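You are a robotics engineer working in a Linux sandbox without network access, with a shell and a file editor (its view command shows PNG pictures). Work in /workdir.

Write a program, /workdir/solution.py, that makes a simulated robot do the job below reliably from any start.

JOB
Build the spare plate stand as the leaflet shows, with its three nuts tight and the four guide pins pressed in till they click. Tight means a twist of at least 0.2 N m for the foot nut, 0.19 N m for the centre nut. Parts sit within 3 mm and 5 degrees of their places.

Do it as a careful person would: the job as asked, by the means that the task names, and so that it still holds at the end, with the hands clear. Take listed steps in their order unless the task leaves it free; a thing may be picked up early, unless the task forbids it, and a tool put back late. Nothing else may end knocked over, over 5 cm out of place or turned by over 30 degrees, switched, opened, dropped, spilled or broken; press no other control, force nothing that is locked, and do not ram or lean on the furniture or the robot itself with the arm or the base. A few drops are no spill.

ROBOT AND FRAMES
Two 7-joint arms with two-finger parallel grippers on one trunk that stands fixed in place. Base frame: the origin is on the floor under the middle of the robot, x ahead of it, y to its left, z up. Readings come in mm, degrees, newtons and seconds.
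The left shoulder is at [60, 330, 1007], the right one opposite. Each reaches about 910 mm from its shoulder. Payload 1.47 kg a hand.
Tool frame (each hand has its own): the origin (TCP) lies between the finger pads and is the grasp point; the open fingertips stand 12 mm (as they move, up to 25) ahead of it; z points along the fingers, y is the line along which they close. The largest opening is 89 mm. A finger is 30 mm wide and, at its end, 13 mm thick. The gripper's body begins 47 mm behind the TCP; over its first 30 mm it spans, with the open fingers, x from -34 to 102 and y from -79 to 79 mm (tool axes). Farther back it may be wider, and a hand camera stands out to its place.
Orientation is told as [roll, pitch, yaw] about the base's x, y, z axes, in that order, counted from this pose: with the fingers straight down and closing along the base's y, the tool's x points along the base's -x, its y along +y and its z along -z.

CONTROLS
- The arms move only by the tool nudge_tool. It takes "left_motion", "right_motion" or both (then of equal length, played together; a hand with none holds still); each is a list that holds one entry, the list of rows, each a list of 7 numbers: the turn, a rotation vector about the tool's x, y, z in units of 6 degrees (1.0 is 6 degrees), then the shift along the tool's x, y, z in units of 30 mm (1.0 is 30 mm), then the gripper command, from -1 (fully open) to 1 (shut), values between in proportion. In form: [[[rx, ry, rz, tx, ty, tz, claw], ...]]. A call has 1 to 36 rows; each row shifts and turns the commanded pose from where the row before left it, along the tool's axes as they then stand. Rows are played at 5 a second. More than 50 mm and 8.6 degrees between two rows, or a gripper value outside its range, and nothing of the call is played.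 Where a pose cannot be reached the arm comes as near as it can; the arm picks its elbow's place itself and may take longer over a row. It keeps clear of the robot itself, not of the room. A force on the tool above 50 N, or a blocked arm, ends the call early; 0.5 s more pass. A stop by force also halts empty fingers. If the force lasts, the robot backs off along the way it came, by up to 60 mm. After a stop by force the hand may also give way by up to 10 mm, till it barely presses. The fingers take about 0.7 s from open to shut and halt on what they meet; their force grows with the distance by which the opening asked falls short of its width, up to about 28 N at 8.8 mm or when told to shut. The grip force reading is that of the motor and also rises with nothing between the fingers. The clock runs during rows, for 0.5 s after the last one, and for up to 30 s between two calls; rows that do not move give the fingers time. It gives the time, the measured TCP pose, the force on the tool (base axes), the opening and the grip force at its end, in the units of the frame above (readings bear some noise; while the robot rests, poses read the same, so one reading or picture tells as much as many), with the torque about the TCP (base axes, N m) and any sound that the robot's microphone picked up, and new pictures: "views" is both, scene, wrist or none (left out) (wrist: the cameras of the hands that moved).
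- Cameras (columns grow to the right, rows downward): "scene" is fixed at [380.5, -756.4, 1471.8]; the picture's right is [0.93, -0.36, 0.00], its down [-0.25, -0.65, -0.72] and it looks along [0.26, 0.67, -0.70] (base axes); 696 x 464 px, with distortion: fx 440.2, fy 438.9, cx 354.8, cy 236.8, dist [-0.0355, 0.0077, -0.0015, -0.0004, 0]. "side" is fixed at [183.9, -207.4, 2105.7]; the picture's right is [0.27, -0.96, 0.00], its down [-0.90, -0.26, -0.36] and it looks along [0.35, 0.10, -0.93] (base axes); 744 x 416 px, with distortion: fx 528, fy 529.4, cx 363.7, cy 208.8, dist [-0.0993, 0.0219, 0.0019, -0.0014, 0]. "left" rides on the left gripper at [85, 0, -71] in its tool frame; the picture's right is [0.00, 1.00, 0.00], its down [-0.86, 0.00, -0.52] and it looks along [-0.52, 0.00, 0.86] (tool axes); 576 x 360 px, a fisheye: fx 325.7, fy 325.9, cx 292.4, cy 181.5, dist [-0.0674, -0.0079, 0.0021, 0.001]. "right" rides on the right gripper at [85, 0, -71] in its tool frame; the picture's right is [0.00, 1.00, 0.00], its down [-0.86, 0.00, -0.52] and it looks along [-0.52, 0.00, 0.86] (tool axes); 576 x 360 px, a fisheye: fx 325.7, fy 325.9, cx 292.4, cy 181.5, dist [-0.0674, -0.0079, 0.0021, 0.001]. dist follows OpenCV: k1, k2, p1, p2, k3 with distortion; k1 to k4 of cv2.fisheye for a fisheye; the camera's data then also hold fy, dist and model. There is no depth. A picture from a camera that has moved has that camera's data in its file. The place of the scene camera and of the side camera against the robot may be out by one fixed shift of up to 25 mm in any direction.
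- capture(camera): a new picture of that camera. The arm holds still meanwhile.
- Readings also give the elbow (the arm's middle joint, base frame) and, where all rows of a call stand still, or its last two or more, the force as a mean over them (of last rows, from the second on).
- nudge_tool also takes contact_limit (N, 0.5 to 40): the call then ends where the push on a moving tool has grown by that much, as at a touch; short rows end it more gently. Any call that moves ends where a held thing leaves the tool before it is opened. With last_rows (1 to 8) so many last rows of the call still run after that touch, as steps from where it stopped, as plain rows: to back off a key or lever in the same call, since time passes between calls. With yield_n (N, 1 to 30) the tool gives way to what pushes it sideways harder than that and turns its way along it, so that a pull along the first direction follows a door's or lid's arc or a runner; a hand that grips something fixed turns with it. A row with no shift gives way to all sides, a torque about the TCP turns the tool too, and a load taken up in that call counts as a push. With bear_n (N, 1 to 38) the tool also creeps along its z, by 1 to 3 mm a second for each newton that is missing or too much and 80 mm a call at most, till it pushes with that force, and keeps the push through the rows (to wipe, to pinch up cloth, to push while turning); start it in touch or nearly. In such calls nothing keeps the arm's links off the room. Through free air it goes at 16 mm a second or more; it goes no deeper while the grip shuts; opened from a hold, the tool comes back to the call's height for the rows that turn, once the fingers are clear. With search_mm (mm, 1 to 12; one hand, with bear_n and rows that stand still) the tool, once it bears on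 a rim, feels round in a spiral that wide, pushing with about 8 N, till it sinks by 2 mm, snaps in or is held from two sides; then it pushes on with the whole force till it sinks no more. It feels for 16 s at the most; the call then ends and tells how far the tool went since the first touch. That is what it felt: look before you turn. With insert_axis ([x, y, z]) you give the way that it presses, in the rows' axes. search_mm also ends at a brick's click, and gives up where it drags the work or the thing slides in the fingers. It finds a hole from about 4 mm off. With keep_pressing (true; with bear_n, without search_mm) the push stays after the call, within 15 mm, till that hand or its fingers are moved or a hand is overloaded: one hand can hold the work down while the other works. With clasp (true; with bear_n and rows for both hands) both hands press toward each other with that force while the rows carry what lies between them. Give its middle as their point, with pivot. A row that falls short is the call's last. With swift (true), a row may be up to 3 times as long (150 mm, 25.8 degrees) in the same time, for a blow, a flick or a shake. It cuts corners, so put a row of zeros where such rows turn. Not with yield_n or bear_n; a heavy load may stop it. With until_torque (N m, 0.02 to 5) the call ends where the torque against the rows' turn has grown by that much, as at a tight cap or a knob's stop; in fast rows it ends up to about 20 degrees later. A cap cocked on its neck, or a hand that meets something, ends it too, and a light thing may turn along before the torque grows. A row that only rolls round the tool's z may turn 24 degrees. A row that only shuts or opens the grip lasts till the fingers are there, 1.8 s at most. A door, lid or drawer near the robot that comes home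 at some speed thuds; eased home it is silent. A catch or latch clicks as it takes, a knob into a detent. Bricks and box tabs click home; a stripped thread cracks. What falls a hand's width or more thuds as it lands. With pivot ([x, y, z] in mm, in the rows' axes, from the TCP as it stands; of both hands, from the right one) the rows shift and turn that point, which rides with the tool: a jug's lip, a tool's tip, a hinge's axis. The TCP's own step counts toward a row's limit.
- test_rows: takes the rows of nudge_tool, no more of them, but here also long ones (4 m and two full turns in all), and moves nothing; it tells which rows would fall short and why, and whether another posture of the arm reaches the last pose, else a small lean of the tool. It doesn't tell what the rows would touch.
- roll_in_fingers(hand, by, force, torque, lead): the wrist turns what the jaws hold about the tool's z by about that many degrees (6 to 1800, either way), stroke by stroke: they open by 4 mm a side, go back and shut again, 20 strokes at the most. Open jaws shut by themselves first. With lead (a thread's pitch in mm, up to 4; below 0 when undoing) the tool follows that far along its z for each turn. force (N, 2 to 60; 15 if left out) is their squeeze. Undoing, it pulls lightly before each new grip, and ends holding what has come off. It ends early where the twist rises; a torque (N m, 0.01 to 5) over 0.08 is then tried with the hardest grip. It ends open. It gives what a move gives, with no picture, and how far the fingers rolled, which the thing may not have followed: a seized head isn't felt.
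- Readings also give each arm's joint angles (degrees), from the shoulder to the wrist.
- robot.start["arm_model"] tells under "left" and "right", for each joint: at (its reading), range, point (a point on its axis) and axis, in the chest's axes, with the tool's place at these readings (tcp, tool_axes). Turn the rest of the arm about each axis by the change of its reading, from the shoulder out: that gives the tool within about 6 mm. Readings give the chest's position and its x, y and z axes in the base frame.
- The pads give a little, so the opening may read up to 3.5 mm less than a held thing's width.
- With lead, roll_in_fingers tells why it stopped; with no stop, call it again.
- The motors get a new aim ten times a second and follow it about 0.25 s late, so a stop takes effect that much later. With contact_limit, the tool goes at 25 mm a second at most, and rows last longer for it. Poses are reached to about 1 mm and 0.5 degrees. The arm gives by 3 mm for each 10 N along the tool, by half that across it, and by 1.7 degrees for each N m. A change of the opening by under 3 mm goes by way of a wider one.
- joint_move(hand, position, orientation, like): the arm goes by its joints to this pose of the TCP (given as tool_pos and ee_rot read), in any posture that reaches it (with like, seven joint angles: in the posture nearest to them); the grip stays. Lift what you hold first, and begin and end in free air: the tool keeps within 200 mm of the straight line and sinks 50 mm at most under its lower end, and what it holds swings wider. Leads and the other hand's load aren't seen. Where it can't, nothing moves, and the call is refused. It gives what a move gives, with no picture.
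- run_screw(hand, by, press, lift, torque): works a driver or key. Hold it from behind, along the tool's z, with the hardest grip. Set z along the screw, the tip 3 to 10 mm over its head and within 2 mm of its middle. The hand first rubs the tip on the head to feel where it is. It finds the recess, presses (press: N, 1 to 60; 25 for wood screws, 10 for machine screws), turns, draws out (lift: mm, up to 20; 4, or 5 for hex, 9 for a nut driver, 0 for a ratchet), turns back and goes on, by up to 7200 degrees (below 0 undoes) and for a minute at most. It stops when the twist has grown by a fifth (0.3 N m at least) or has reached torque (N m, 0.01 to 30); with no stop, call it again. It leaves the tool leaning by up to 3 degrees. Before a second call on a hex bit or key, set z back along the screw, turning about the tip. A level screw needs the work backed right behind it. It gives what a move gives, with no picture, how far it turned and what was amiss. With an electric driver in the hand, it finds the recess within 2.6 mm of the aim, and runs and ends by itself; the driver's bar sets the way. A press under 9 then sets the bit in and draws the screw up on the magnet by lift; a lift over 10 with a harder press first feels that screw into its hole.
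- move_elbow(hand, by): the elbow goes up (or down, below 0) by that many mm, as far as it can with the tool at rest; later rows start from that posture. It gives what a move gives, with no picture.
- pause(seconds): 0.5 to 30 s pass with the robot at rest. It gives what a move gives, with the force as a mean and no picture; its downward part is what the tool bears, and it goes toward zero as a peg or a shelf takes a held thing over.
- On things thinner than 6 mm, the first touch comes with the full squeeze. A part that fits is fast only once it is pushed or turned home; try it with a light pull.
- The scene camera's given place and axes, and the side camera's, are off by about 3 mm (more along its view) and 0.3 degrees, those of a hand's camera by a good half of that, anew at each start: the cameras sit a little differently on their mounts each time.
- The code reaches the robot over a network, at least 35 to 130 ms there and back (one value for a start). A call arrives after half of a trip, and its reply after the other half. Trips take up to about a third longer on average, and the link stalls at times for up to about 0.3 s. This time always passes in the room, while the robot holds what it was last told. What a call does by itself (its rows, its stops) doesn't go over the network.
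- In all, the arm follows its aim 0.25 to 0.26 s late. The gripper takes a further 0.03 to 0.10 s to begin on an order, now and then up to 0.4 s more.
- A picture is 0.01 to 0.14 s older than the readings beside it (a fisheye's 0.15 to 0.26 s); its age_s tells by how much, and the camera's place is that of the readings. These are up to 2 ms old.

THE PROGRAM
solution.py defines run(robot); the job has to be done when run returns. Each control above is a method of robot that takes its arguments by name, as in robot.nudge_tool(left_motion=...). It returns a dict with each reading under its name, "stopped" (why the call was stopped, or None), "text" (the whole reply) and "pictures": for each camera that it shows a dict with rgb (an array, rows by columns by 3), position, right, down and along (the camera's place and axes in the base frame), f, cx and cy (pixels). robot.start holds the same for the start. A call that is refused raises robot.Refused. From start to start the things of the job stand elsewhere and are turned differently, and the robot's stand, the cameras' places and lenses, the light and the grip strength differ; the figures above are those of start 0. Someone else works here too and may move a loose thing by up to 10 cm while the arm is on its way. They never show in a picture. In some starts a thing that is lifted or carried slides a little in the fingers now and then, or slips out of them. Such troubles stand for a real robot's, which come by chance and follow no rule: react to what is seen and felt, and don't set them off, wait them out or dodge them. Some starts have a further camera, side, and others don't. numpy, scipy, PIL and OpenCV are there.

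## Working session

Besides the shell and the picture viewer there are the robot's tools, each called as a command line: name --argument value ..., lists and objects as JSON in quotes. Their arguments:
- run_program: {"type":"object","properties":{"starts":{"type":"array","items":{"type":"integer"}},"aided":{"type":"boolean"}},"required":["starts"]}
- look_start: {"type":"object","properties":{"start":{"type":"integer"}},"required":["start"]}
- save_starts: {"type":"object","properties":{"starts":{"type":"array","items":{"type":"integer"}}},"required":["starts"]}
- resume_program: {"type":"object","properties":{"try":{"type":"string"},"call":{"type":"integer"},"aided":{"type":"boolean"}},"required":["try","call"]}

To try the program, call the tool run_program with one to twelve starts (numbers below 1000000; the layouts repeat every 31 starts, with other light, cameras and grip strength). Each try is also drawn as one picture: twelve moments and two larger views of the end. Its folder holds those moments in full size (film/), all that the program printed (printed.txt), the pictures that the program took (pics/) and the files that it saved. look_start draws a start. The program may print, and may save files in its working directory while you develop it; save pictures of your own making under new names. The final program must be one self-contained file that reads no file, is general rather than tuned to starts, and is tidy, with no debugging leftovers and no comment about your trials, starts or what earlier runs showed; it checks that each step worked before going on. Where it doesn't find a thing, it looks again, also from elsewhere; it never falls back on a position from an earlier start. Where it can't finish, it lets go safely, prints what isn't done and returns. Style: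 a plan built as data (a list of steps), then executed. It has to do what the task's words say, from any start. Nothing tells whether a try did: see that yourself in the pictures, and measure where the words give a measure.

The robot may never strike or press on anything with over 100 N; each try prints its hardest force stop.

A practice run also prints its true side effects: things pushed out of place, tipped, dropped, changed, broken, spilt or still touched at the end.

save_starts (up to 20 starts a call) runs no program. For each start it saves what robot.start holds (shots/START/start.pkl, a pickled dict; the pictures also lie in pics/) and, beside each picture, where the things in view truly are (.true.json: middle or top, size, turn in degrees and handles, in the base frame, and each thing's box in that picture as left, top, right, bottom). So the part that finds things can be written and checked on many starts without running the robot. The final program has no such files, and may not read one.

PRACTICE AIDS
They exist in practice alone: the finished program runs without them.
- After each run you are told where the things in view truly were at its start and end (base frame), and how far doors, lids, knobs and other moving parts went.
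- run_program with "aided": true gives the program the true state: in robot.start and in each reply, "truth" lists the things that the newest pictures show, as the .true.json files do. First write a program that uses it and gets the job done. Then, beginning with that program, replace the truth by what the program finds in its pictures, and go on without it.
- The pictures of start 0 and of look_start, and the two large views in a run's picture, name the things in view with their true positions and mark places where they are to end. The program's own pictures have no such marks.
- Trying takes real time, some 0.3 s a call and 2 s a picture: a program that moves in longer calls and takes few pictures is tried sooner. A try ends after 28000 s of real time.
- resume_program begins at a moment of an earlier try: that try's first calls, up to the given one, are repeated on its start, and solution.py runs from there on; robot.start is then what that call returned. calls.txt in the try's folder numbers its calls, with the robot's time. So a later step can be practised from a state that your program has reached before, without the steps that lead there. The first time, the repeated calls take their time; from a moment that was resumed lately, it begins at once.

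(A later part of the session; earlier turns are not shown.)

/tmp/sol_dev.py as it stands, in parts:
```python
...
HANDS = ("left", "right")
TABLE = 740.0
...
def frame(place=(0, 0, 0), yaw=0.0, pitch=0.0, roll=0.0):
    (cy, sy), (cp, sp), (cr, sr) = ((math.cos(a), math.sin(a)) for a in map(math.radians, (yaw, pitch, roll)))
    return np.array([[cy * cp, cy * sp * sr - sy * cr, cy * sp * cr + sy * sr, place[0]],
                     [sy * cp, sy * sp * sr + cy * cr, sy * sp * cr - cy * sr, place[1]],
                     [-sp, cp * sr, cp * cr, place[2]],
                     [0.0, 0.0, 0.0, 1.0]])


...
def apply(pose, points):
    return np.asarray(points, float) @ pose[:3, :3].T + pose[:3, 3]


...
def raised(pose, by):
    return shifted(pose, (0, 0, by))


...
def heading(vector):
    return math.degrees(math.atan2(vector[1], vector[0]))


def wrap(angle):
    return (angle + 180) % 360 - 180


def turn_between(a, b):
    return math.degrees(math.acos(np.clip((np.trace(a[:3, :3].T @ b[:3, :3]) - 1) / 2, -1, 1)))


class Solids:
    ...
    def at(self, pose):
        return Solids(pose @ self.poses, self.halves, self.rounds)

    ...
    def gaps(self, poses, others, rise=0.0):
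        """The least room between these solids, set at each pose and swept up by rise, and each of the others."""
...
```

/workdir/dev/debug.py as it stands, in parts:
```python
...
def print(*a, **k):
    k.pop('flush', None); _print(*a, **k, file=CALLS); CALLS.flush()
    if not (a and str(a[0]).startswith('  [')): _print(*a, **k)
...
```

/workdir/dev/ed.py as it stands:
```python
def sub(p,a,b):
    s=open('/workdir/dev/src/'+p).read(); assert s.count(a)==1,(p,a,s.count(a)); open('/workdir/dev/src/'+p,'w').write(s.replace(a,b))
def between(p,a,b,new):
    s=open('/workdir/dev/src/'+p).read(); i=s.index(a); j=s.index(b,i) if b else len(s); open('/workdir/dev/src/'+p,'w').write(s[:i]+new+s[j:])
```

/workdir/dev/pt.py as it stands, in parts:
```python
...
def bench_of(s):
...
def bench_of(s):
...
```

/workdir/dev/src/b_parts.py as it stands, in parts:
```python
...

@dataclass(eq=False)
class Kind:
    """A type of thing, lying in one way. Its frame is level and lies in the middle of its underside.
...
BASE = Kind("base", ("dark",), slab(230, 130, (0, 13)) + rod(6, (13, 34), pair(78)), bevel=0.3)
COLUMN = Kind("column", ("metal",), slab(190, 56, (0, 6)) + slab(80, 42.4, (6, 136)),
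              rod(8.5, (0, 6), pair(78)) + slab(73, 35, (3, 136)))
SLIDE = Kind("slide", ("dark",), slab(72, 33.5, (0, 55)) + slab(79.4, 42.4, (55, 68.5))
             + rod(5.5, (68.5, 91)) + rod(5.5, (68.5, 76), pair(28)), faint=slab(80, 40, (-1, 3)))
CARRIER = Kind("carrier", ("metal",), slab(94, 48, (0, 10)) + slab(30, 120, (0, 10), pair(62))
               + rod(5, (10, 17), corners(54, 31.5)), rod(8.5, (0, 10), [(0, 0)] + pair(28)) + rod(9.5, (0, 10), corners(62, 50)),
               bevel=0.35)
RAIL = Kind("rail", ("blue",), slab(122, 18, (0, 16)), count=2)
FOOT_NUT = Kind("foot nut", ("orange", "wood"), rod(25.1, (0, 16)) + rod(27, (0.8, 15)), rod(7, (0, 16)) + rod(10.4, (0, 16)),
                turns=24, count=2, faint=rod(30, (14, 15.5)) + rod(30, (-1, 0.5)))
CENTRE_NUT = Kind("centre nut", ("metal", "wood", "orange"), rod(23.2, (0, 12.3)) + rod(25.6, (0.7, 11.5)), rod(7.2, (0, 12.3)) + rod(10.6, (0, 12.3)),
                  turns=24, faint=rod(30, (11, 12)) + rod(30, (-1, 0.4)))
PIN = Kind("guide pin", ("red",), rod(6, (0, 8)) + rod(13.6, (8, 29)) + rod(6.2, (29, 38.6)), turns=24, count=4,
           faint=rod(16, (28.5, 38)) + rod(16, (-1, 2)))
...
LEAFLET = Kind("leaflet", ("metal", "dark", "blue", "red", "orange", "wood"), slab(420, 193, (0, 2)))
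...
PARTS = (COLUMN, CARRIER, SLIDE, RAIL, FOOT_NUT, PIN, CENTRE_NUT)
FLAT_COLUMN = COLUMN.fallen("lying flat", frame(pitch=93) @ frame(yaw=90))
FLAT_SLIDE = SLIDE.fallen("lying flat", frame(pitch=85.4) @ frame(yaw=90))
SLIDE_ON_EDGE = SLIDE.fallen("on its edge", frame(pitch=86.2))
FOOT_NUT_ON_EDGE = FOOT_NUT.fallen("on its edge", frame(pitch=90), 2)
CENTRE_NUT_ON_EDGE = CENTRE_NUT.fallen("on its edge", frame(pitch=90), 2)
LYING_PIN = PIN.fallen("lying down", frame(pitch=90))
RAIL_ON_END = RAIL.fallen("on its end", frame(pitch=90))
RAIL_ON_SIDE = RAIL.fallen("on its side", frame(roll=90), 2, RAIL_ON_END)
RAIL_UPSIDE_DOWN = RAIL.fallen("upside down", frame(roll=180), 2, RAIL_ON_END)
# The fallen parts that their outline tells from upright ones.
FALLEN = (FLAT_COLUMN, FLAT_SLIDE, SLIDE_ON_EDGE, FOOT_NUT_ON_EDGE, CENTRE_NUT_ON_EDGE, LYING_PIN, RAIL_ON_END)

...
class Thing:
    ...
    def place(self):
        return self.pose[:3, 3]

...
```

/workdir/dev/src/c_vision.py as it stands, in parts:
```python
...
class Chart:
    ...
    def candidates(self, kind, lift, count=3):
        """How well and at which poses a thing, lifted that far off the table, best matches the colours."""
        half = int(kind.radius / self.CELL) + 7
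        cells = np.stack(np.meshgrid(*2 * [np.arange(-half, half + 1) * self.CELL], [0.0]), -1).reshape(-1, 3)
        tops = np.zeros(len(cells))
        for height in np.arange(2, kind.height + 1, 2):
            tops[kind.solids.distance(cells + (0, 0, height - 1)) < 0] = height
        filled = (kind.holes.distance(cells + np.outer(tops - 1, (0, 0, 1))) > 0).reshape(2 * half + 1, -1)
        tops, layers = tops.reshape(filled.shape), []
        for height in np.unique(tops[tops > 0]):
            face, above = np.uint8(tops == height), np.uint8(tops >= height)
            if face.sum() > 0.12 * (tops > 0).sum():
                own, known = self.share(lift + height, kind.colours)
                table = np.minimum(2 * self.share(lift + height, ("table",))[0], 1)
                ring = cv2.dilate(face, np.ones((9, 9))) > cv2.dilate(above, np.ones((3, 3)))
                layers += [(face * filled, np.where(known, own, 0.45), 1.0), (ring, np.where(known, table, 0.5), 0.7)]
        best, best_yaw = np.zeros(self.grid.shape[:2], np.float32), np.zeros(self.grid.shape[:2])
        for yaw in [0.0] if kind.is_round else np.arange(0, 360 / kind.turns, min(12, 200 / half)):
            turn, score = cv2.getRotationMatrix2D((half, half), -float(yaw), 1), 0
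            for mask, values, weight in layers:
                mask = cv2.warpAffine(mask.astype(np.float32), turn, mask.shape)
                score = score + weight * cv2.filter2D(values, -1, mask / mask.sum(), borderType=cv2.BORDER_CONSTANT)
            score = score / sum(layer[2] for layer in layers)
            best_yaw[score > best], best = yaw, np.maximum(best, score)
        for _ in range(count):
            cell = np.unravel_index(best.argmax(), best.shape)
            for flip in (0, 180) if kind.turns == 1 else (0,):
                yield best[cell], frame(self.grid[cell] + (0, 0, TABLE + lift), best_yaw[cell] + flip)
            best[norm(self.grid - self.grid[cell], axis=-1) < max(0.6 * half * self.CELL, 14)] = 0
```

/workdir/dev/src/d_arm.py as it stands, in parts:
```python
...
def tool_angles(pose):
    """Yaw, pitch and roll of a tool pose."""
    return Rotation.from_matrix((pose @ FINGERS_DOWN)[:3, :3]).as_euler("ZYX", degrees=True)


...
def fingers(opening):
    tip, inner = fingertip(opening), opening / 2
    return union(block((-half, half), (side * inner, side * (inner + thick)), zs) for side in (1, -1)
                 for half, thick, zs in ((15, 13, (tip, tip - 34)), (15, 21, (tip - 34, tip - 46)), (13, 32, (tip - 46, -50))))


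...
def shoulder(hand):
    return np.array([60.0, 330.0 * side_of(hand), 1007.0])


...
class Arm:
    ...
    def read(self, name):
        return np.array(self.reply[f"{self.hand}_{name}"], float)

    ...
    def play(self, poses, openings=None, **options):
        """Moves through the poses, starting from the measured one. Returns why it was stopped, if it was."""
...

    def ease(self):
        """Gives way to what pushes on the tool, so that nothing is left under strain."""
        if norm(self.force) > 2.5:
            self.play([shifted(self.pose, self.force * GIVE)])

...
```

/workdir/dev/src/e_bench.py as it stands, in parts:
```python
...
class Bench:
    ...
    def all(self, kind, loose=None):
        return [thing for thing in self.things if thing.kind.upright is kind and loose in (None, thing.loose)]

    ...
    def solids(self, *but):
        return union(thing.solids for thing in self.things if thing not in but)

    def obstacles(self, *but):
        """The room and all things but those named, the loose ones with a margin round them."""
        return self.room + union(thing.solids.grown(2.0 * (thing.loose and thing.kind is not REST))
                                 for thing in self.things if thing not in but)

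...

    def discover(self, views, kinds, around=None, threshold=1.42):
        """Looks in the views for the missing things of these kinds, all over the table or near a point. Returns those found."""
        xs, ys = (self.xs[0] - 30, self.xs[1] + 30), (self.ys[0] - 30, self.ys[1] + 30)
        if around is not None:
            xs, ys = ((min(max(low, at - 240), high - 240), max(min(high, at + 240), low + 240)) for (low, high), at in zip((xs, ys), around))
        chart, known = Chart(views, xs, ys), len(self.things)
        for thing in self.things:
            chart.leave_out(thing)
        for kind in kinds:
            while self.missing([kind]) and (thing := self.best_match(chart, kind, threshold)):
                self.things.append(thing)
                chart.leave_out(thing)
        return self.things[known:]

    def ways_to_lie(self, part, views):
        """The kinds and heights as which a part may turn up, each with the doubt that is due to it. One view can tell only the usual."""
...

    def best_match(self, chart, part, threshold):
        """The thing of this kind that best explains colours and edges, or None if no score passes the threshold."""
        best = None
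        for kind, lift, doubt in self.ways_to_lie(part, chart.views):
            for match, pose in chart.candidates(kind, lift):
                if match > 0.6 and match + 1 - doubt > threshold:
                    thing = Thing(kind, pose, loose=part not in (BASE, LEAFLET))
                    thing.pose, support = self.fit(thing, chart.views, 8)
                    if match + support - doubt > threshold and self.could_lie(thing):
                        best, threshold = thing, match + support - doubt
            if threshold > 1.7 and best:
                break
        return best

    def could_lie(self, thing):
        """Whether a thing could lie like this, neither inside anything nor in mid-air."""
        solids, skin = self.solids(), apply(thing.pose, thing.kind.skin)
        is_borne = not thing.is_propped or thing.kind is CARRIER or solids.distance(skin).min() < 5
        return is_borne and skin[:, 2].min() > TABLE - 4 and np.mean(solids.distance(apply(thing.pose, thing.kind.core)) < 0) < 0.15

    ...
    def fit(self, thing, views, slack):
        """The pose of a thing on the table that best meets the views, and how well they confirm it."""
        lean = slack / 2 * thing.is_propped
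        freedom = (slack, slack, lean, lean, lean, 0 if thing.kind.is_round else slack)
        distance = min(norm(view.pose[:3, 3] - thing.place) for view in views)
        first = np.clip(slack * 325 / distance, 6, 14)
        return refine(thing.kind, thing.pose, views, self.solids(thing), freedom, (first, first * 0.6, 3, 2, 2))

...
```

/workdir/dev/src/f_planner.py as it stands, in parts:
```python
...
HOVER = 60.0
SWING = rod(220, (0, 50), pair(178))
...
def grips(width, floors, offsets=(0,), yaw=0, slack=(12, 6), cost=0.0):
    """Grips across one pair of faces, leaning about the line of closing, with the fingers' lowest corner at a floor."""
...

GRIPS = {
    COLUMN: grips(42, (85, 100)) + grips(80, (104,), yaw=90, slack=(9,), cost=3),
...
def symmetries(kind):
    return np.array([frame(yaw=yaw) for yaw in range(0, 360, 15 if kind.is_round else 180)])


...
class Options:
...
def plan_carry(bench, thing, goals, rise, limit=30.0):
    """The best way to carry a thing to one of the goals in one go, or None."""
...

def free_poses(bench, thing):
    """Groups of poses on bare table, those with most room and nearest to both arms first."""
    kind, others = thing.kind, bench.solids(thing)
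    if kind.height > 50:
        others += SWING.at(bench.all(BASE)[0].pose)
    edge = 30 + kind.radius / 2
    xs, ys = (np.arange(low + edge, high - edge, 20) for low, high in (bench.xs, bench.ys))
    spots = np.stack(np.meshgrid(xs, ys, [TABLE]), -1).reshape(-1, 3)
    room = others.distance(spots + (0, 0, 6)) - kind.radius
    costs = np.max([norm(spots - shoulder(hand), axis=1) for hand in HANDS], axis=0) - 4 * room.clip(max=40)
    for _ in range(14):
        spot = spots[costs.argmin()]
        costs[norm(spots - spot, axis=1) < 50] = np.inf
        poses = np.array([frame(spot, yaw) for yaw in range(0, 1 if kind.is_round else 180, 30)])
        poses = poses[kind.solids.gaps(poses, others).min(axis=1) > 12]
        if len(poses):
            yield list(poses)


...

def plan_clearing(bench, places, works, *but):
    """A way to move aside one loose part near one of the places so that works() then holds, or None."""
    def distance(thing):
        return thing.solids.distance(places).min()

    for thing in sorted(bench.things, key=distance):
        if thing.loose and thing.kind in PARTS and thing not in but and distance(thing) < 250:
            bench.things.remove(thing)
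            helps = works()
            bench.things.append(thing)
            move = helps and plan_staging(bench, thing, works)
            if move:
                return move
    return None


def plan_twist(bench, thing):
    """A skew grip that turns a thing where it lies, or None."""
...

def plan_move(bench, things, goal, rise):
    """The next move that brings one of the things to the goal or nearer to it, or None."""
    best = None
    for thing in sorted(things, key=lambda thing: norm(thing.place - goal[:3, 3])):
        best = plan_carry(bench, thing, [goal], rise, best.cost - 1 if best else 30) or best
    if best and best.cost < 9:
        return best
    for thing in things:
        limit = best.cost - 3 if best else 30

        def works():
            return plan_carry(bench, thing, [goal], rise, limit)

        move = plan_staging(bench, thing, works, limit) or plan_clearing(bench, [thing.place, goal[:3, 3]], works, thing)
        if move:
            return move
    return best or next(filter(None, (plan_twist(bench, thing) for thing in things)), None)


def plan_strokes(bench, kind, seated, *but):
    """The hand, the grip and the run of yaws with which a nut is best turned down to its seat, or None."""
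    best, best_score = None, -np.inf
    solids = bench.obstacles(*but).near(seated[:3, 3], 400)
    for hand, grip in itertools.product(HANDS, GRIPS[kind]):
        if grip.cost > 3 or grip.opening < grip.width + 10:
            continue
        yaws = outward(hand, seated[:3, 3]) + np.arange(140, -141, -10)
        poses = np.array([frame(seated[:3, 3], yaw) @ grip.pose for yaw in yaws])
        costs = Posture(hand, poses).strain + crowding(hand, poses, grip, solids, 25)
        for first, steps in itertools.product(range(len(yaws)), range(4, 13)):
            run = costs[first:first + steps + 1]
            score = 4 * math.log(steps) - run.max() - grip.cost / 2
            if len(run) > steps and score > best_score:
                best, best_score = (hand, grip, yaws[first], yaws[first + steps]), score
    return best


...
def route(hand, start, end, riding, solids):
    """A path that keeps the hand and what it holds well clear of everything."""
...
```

```bash
cd /workdir; cat > /tmp/e.py <<'E'
exec(open('dev/ed.py').read())
sub('b_parts.py','''# The fallen parts that their outline tells from upright ones.
FALLEN = (FLAT_COLUMN, FLAT_SLIDE, SLIDE_ON_EDGE, FOOT_NUT_ON_EDGE, CENTRE_NUT_ON_EDGE, LYING_PIN, RAIL_ON_END)''','''# The fallen parts that their outline tells from upright ones.
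FALLEN = (FLAT_COLUMN, FLAT_SLIDE, SLIDE_ON_EDGE, FOOT_NUT_ON_EDGE, CENTRE_NUT_ON_EDGE, LYING_PIN, RAIL_ON_SIDE, RAIL_ON_END)''')
sub('c_vision.py','yield best[cell], frame','yield best[cell] - 0.05 * bool(flip), frame')
sub('e_bench.py','around=None, threshold=1.42):','around=None, threshold=1.42, enough=1.7):')
sub('e_bench.py','self.best_match(chart, kind, threshold)','self.best_match(chart, kind, threshold, enough)')
between('e_bench.py','    def best_match','    def could_lie','''    def best_match(self, chart, part, threshold, enough):
        """The thing of this kind that best explains colours and edges, or None if no score passes the threshold."""
        best = None
        for kind, lift, doubt in self.ways_to_lie(part, chart.views):
            for match, pose in chart.candidates(kind, lift):
                for shift in (0, 7, -7) if kind.turns == 1 and match > 0.8 else (0,):
                    if match > 0.6 and match + 1 - doubt > threshold and not (best and threshold > enough):
                        thing = Thing(kind, pose @ frame((shift, 0, 0)), loose=part not in (BASE, LEAFLET))
                        thing.pose, support = self.fit(thing, chart.views, 8)
                        if match + support - doubt > threshold and self.could_lie(thing):
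                            best, threshold = thing, match + support - doubt
            if best and threshold > enough - doubt:
                break
        return best

''')
sub('d_arm.py','''    def ease(self):''','''    def bear(self, force):
        """Pushes straight down with that force for a moment, giving way sideways."""
        self.play([self.pose] * 8, bear_n=force, yield_n=1, insert_axis=(-self.pose[2, :3]).round(4).tolist())

    def ease(self):''')
between('f_planner.py','GRIPS = {','@dataclass(eq=False)\nclass Move','''def both_ways(width, floors, offsets, yaw=0, **options):
    """Grips with the camera on either side."""
    return grips(width, floors, offsets, yaw, **options) + grips(width, floors, np.negative(offsets), yaw + 180, **options)


ALONG_RAIL = (0, -30, 30, -42, 42)
GRIPS = {
    COLUMN: grips(42, (85, 100)) + grips(80, (104,), yaw=90, slack=(9,), cost=3),
    SLIDE: grips(43, (57,), (0, -15, 15)) + grips(81, (57,), yaw=90, slack=(8,), cost=4),
    CARRIER: grips(48, (2.0, 4.0), (0, -20, 20)),
    RAIL: grips(18, (2.5, 6), ALONG_RAIL),
    FOOT_NUT: grips(28, (2.5,)) + grips(28, (2.5, 6), (-7, 7), cost=3),
    CENTRE_NUT: grips(26, (3.0,)) + grips(26, (3.0, 5), (-7, 7), cost=3),
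    PIN: grips(14, (13, 19), (0, -8, 8)),
    FLAT_COLUMN: both_ways(80, (8, 16), (5, 25), slack=(9,)),
    FLAT_SLIDE: both_ways(80, (8, 16), (16,), slack=(9,)),
    SLIDE_ON_EDGE: both_ways(43, (30, 45), (16,)),
    FOOT_NUT_ON_EDGE: grips(28, (2.5,), (0, -11, 11)) + grips(16, (6, 16), (0, -10, 10), yaw=90, cost=1),
    CENTRE_NUT_ON_EDGE: grips(26, (2.5,), (0, -11, 11)) + grips(12.5, (6, 16), (0, -10, 10), yaw=90, cost=1),
    LYING_PIN: both_ways(14, (2.0,), (0, 5)) + both_ways(39, (2.0,), (0, -11, 11), yaw=90, cost=3),
    RAIL_ON_END: both_ways(18, (65, 85), (15.5,)) + both_ways(18, (95,), (0,)),
    RAIL_ON_SIDE: grips(16, (2.5, 6), ALONG_RAIL),
    RAIL_UPSIDE_DOWN: grips(18, (2.5, 6), ALONG_RAIL),
}


def skew_grips(width, floors, offsets, skews):
    """Grips set askew, whose closing turns a part that lies crosswise at the end of the arm's reach."""
    found = []
    for skew, side, offset in itertools.product(skews, (1, -1), offsets):
        span = (width + 30 * math.sin(math.radians(skew))) / math.cos(math.radians(skew))
        found += [replace(grip, pose=frame((offset, 0, 0)) @ grip.pose, cost=grip.cost + abs(offset) / 20)
                  for grip in grips(span, floors, yaw=side * skew, slack=(24, 10))]
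    return found


SKEW_GRIPS = {SLIDE: skew_grips(43, (48, 57), (0,), (22, 32)),
              **dict.fromkeys((RAIL, RAIL_ON_SIDE, RAIL_UPSIDE_DOWN), skew_grips(18, (3,), (0, -30, 30), (30, 45)))}


''')
sub('f_planner.py','range(0, 360, 15 if kind.is_round else 180)','range(0, 360, 360 // kind.turns)')
between('f_planner.py','def free_poses','def plan_clearing','''def free_poses(bench, thing, kind, count=14):
    """Groups of poses on bare table for the thing as that kind, those with most room and nearest to both arms first."""
    others = bench.solids(thing)
    if kind.height > 50:
        others += SWING.at(bench.all(BASE)[0].pose)
    edge = 30 + kind.radius / 2
    xs, ys = (np.arange(low + edge, high - edge, 20) for low, high in (bench.xs, bench.ys))
    spots = np.stack(np.meshgrid(xs, ys, [TABLE]), -1).reshape(-1, 3)
    room = others.distance(spots + (0, 0, 6)) - kind.radius
    costs = np.max([norm(spots - shoulder(hand), axis=1) for hand in HANDS], axis=0) - 4 * room.clip(max=40)
    for _ in range(count):
        spot = spots[costs.argmin()]
        costs[norm(spots - spot, axis=1) < 50] = np.inf
        poses = np.array([frame(spot, yaw) for yaw in range(0, 360 // kind.turns, 30)])
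        poses = poses[kind.solids.gaps(poses, others).min(axis=1) > 12]
        if len(poses):
            yield list(poses)


def can_lift(bench, thing):
    return plan_carry(bench, thing, [thing.pose], HOVER, 50)


def plan_staging(bench, thing, works, limit=30.0):
    """The best way to set a thing down elsewhere on the table so that works() then holds, or None."""
    start, best = thing.pose, None
    for poses in free_poses(bench, thing, thing.kind) if can_lift(bench, thing) else ():
        while poses and (move := plan_carry(bench, thing, poses, HOVER, best.cost - 2 if best else limit)):
            thing.pose = move.goal
            best = replace(move, purpose="stage") if works() else best
            thing.pose = start
            poses = [pose for pose in poses if min(turn_between(pose @ turn, move.goal) for turn in symmetries(thing.kind)) > 1]
    return best


def tipping(kind):
    """The frame of the kind that a fallen part becomes, in its present frame."""
    return kind.posture @ inv(kind.becomes.posture)


def plan_tipping(bench, thing, spots, limit):
    """The best way to give a fallen part a quarter turn and set it down, or None. A nut may be let go just above the table."""
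    kind, best = thing.kind.becomes, None
    fall = 6 if kind in (FOOT_NUT, CENTRE_NUT) else 0
    for poses in free_poses(bench, thing, kind, spots):
        goals = [raised(pose @ turn, fall) @ inv(tipping(thing.kind)) for pose in poses for turn in symmetries(kind)]
        best = plan_carry(bench, thing, goals, HOVER, best.cost - 2 if best else limit) or best
    return best and replace(best, purpose="tip")


''')
sub('f_planner.py','thing.kind in PARTS and thing not in but','thing.kind in GRIPS and thing not in but')
between('f_planner.py','def plan_move','    best = None\n    for thing in sorted(things','''def plan_righting(bench, thing):
    """The next move toward standing a fallen part up, or None."""
    return (plan_tipping(bench, thing, 14, 16) or plan_staging(bench, thing, lambda: plan_tipping(bench, thing, 2, 14))
            or plan_tipping(bench, thing, 14, 40) or plan_clearing(bench, [thing.place], lambda: can_lift(bench, thing), thing))


def plan_move(bench, things, goal, rise):
    """The next move that brings one of the things to the goal or nearer to it, or None."""
    moves = itertools.chain([plan_fitting(bench, [thing for thing in things if not thing.kind.becomes], goal, rise)],
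                            (plan_righting(bench, thing) for thing in things if thing.kind.becomes),
                            (plan_twist(bench, thing) for thing in things))
    return next(filter(None, moves), None)


def plan_fitting(bench, things, goal, rise):
    """The best way to carry one of the things to the goal, or a move that makes this easier, or None."""
''')
sub('f_planner.py','    return best or next(filter(None, (plan_twist(bench, thing) for thing in things)), None)','    return best')
sub('f_planner.py','if grip.cost > 3 or','if grip.cost >= 3 or')
E
python /tmp/e.py; cat > dev/f2.py <<'E'
UPTO='f'; exec(open('/workdir/dev/pt.py').read())
# random falls: how many moves until fitted
K={k.name:k for k in list(FALLEN)+[RAIL_UPSIDE_DOWN,RAIL,SLIDE]}
GO={COLUMN:((0,0,13),21),FOOT_NUT:((78,0,19),15),SLIDE:((0,0,94),55),CENTRE_NUT:((0,0,172),13),RAIL:((0,31.5,172),7),PIN:((62,50,164),8)}
ORDER=[(COLUMN,(0,0,13)),(FOOT_NUT,(78,0,19)),(FOOT_NUT,(-78,0,19)),(SLIDE,(0,0,94)),(CARRIER,(0,0,162)),(CENTRE_NUT,(0,0,172)),(RAIL,(0,31.5,172)),(RAIL,(0,-31.5,172)),(PIN,0)]
k=K[sys.argv[1]]
for s in range(int(sys.argv[2]),int(sys.argv[3])):
    rng=np.random.default_rng(s); b=bench_of(s%31); B=b.all(BASE)[0].pose
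    for kk,o in ORDER:
        if kk is k.upright: break
        t=b.all(kk,True)[0]; t.pose=B@frame(o); t.loose=False
    ts=b.all(k.upright,True); t=ts[rng.integers(len(ts))]; p0=t.place.copy(); t.kind=k
    while True:
        t.pose=frame(p0+(B[:3,3]-p0)*rng.uniform(0,.8)+(*rng.normal(0,35,2),0),rng.uniform(0,360))
        if k.solids.gaps(t.pose[None],b.solids(t)).min()>0 and b.xs[0]+20<t.place[0]<b.xs[1]-k.radius and b.ys[0]+20<t.place[1]<b.ys[1]-20: break
    out=f'{s} at {t.place[:2]} yaw {heading(t.pose[:3,0]):.0f} gap {k.solids.gaps(t.pose[None],b.solids(t)).min():.0f}:'; t0=time.time()
    for it in range(7):
        m=plan_move(b,[t],B@frame(GO[k.upright][0]),GO[k.upright][1]+20)
        if not m: out+=' NONE'; break
        u=m.thing; a,e=tool_angles(u.pose@m.held),tool_angles(m.goal@m.held)
        out+=f' {m.purpose}{"" if u is t else "("+u.kind.name+")"} {m.hand[0]}{a[1]:.0f}>{e[1]:.0f} w{m.grip.width:.0f}/{m.cost:.0f};'
        if m.purpose!='twist':
            try: route(m.hand,raised(u.pose@m.held,25),raised(m.goal,25+GO[k.upright][1]*(m.purpose=='fit'))@m.held,fingers(m.grip.width)+u.kind.solids.at(inv(m.held)),b.obstacles(u))
            except Trouble as x: out+=' ROUTE '+str(x)
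        if m.purpose=='fit': break
        if m.purpose=='stage': u.pose=m.goal
        elif m.purpose=='tip':
            P=m.goal@tipping(u.kind); u.kind=u.kind.becomes; u.pose=frame((*apply(P,(0,0,u.kind.height/2))[:2],TABLE),heading(P[:3,0]))
        else: u.pose=u.pose@frame(yaw=wrap(2*tool_angles(m.grip.pose)[0])/2)
    print(out,f'{time.time()-t0:.0f}s',flush=True)
E
export OMP_NUM_THREADS=1; python -c "
UPTO='f'; exec(open('/workdir/dev/pt.py').read())" && (timeout 280 python dev/f2.py "guide pin lying down" 0 16 > /tmp/o1 2>&1 & timeout 280 python dev/f2.py "slide lying flat" 0 12 > /tmp/o2 2>&1; wait; cat /tmp/o1 /tmp/o2)
```

```text
0 at [ 668.3 -311.3] yaw -67 gap 8: tip r-25>65 w14/6; fit r0>0 w14/0; 7s
1 at [ 587.7 -388.6] yaw -162 gap 28: tip r-25>65 w14/5; fit r0>0 w14/0; 5s
2 at [ 652.8 -150.5] yaw -144 gap 30: tip r-25>65 w14/5; fit r32>32 w14/4; 8s
3 at [ 738.7 -247. ] yaw 34 gap 31: stage r10>10 w14/2; tip l-25>65 w14/4; fit l-25>-25 w14/3; 26s
4 at [ 639.8 -231.2] yaw -141 gap 6: stage r18>18 w39/9; tip l-25>65 w14/5; fit r-18>-18 w14/3; 50s
5 at [ 559.4 -188.2] yaw 18 gap 27: tip r-25>65 w14/4; fit l10>10 w14/3; 3s
6 at [622.1 -83.1] yaw 19 gap 36: stage l25>25 w14/4; tip l-25>65 w14/4; fit l0>0 w14/0; 79s
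7 at [ 479.4 -236.2] yaw 78 gap 55: stage r0>0 w14/2; tip l-25>65 w14/4; fit l-25>-25 w14/3; 72s
8 at [ 571.4 -326.1] yaw 39 gap 24: tip r-25>65 w14/4; fit r0>0 w14/0; 4s
Traceback (most recent call last):
  File "/workdir/dev/f2.py", line 1, in <module>
    UPTO='f'; exec(open('/workdir/dev/pt.py').read())
              ~~~~^^^^^^^^^^^^^^^^^^^^^^^^^^^^^^^^^^^
  File "<string>", line 7, in <module>
NameError: name 'np' is not defined
```

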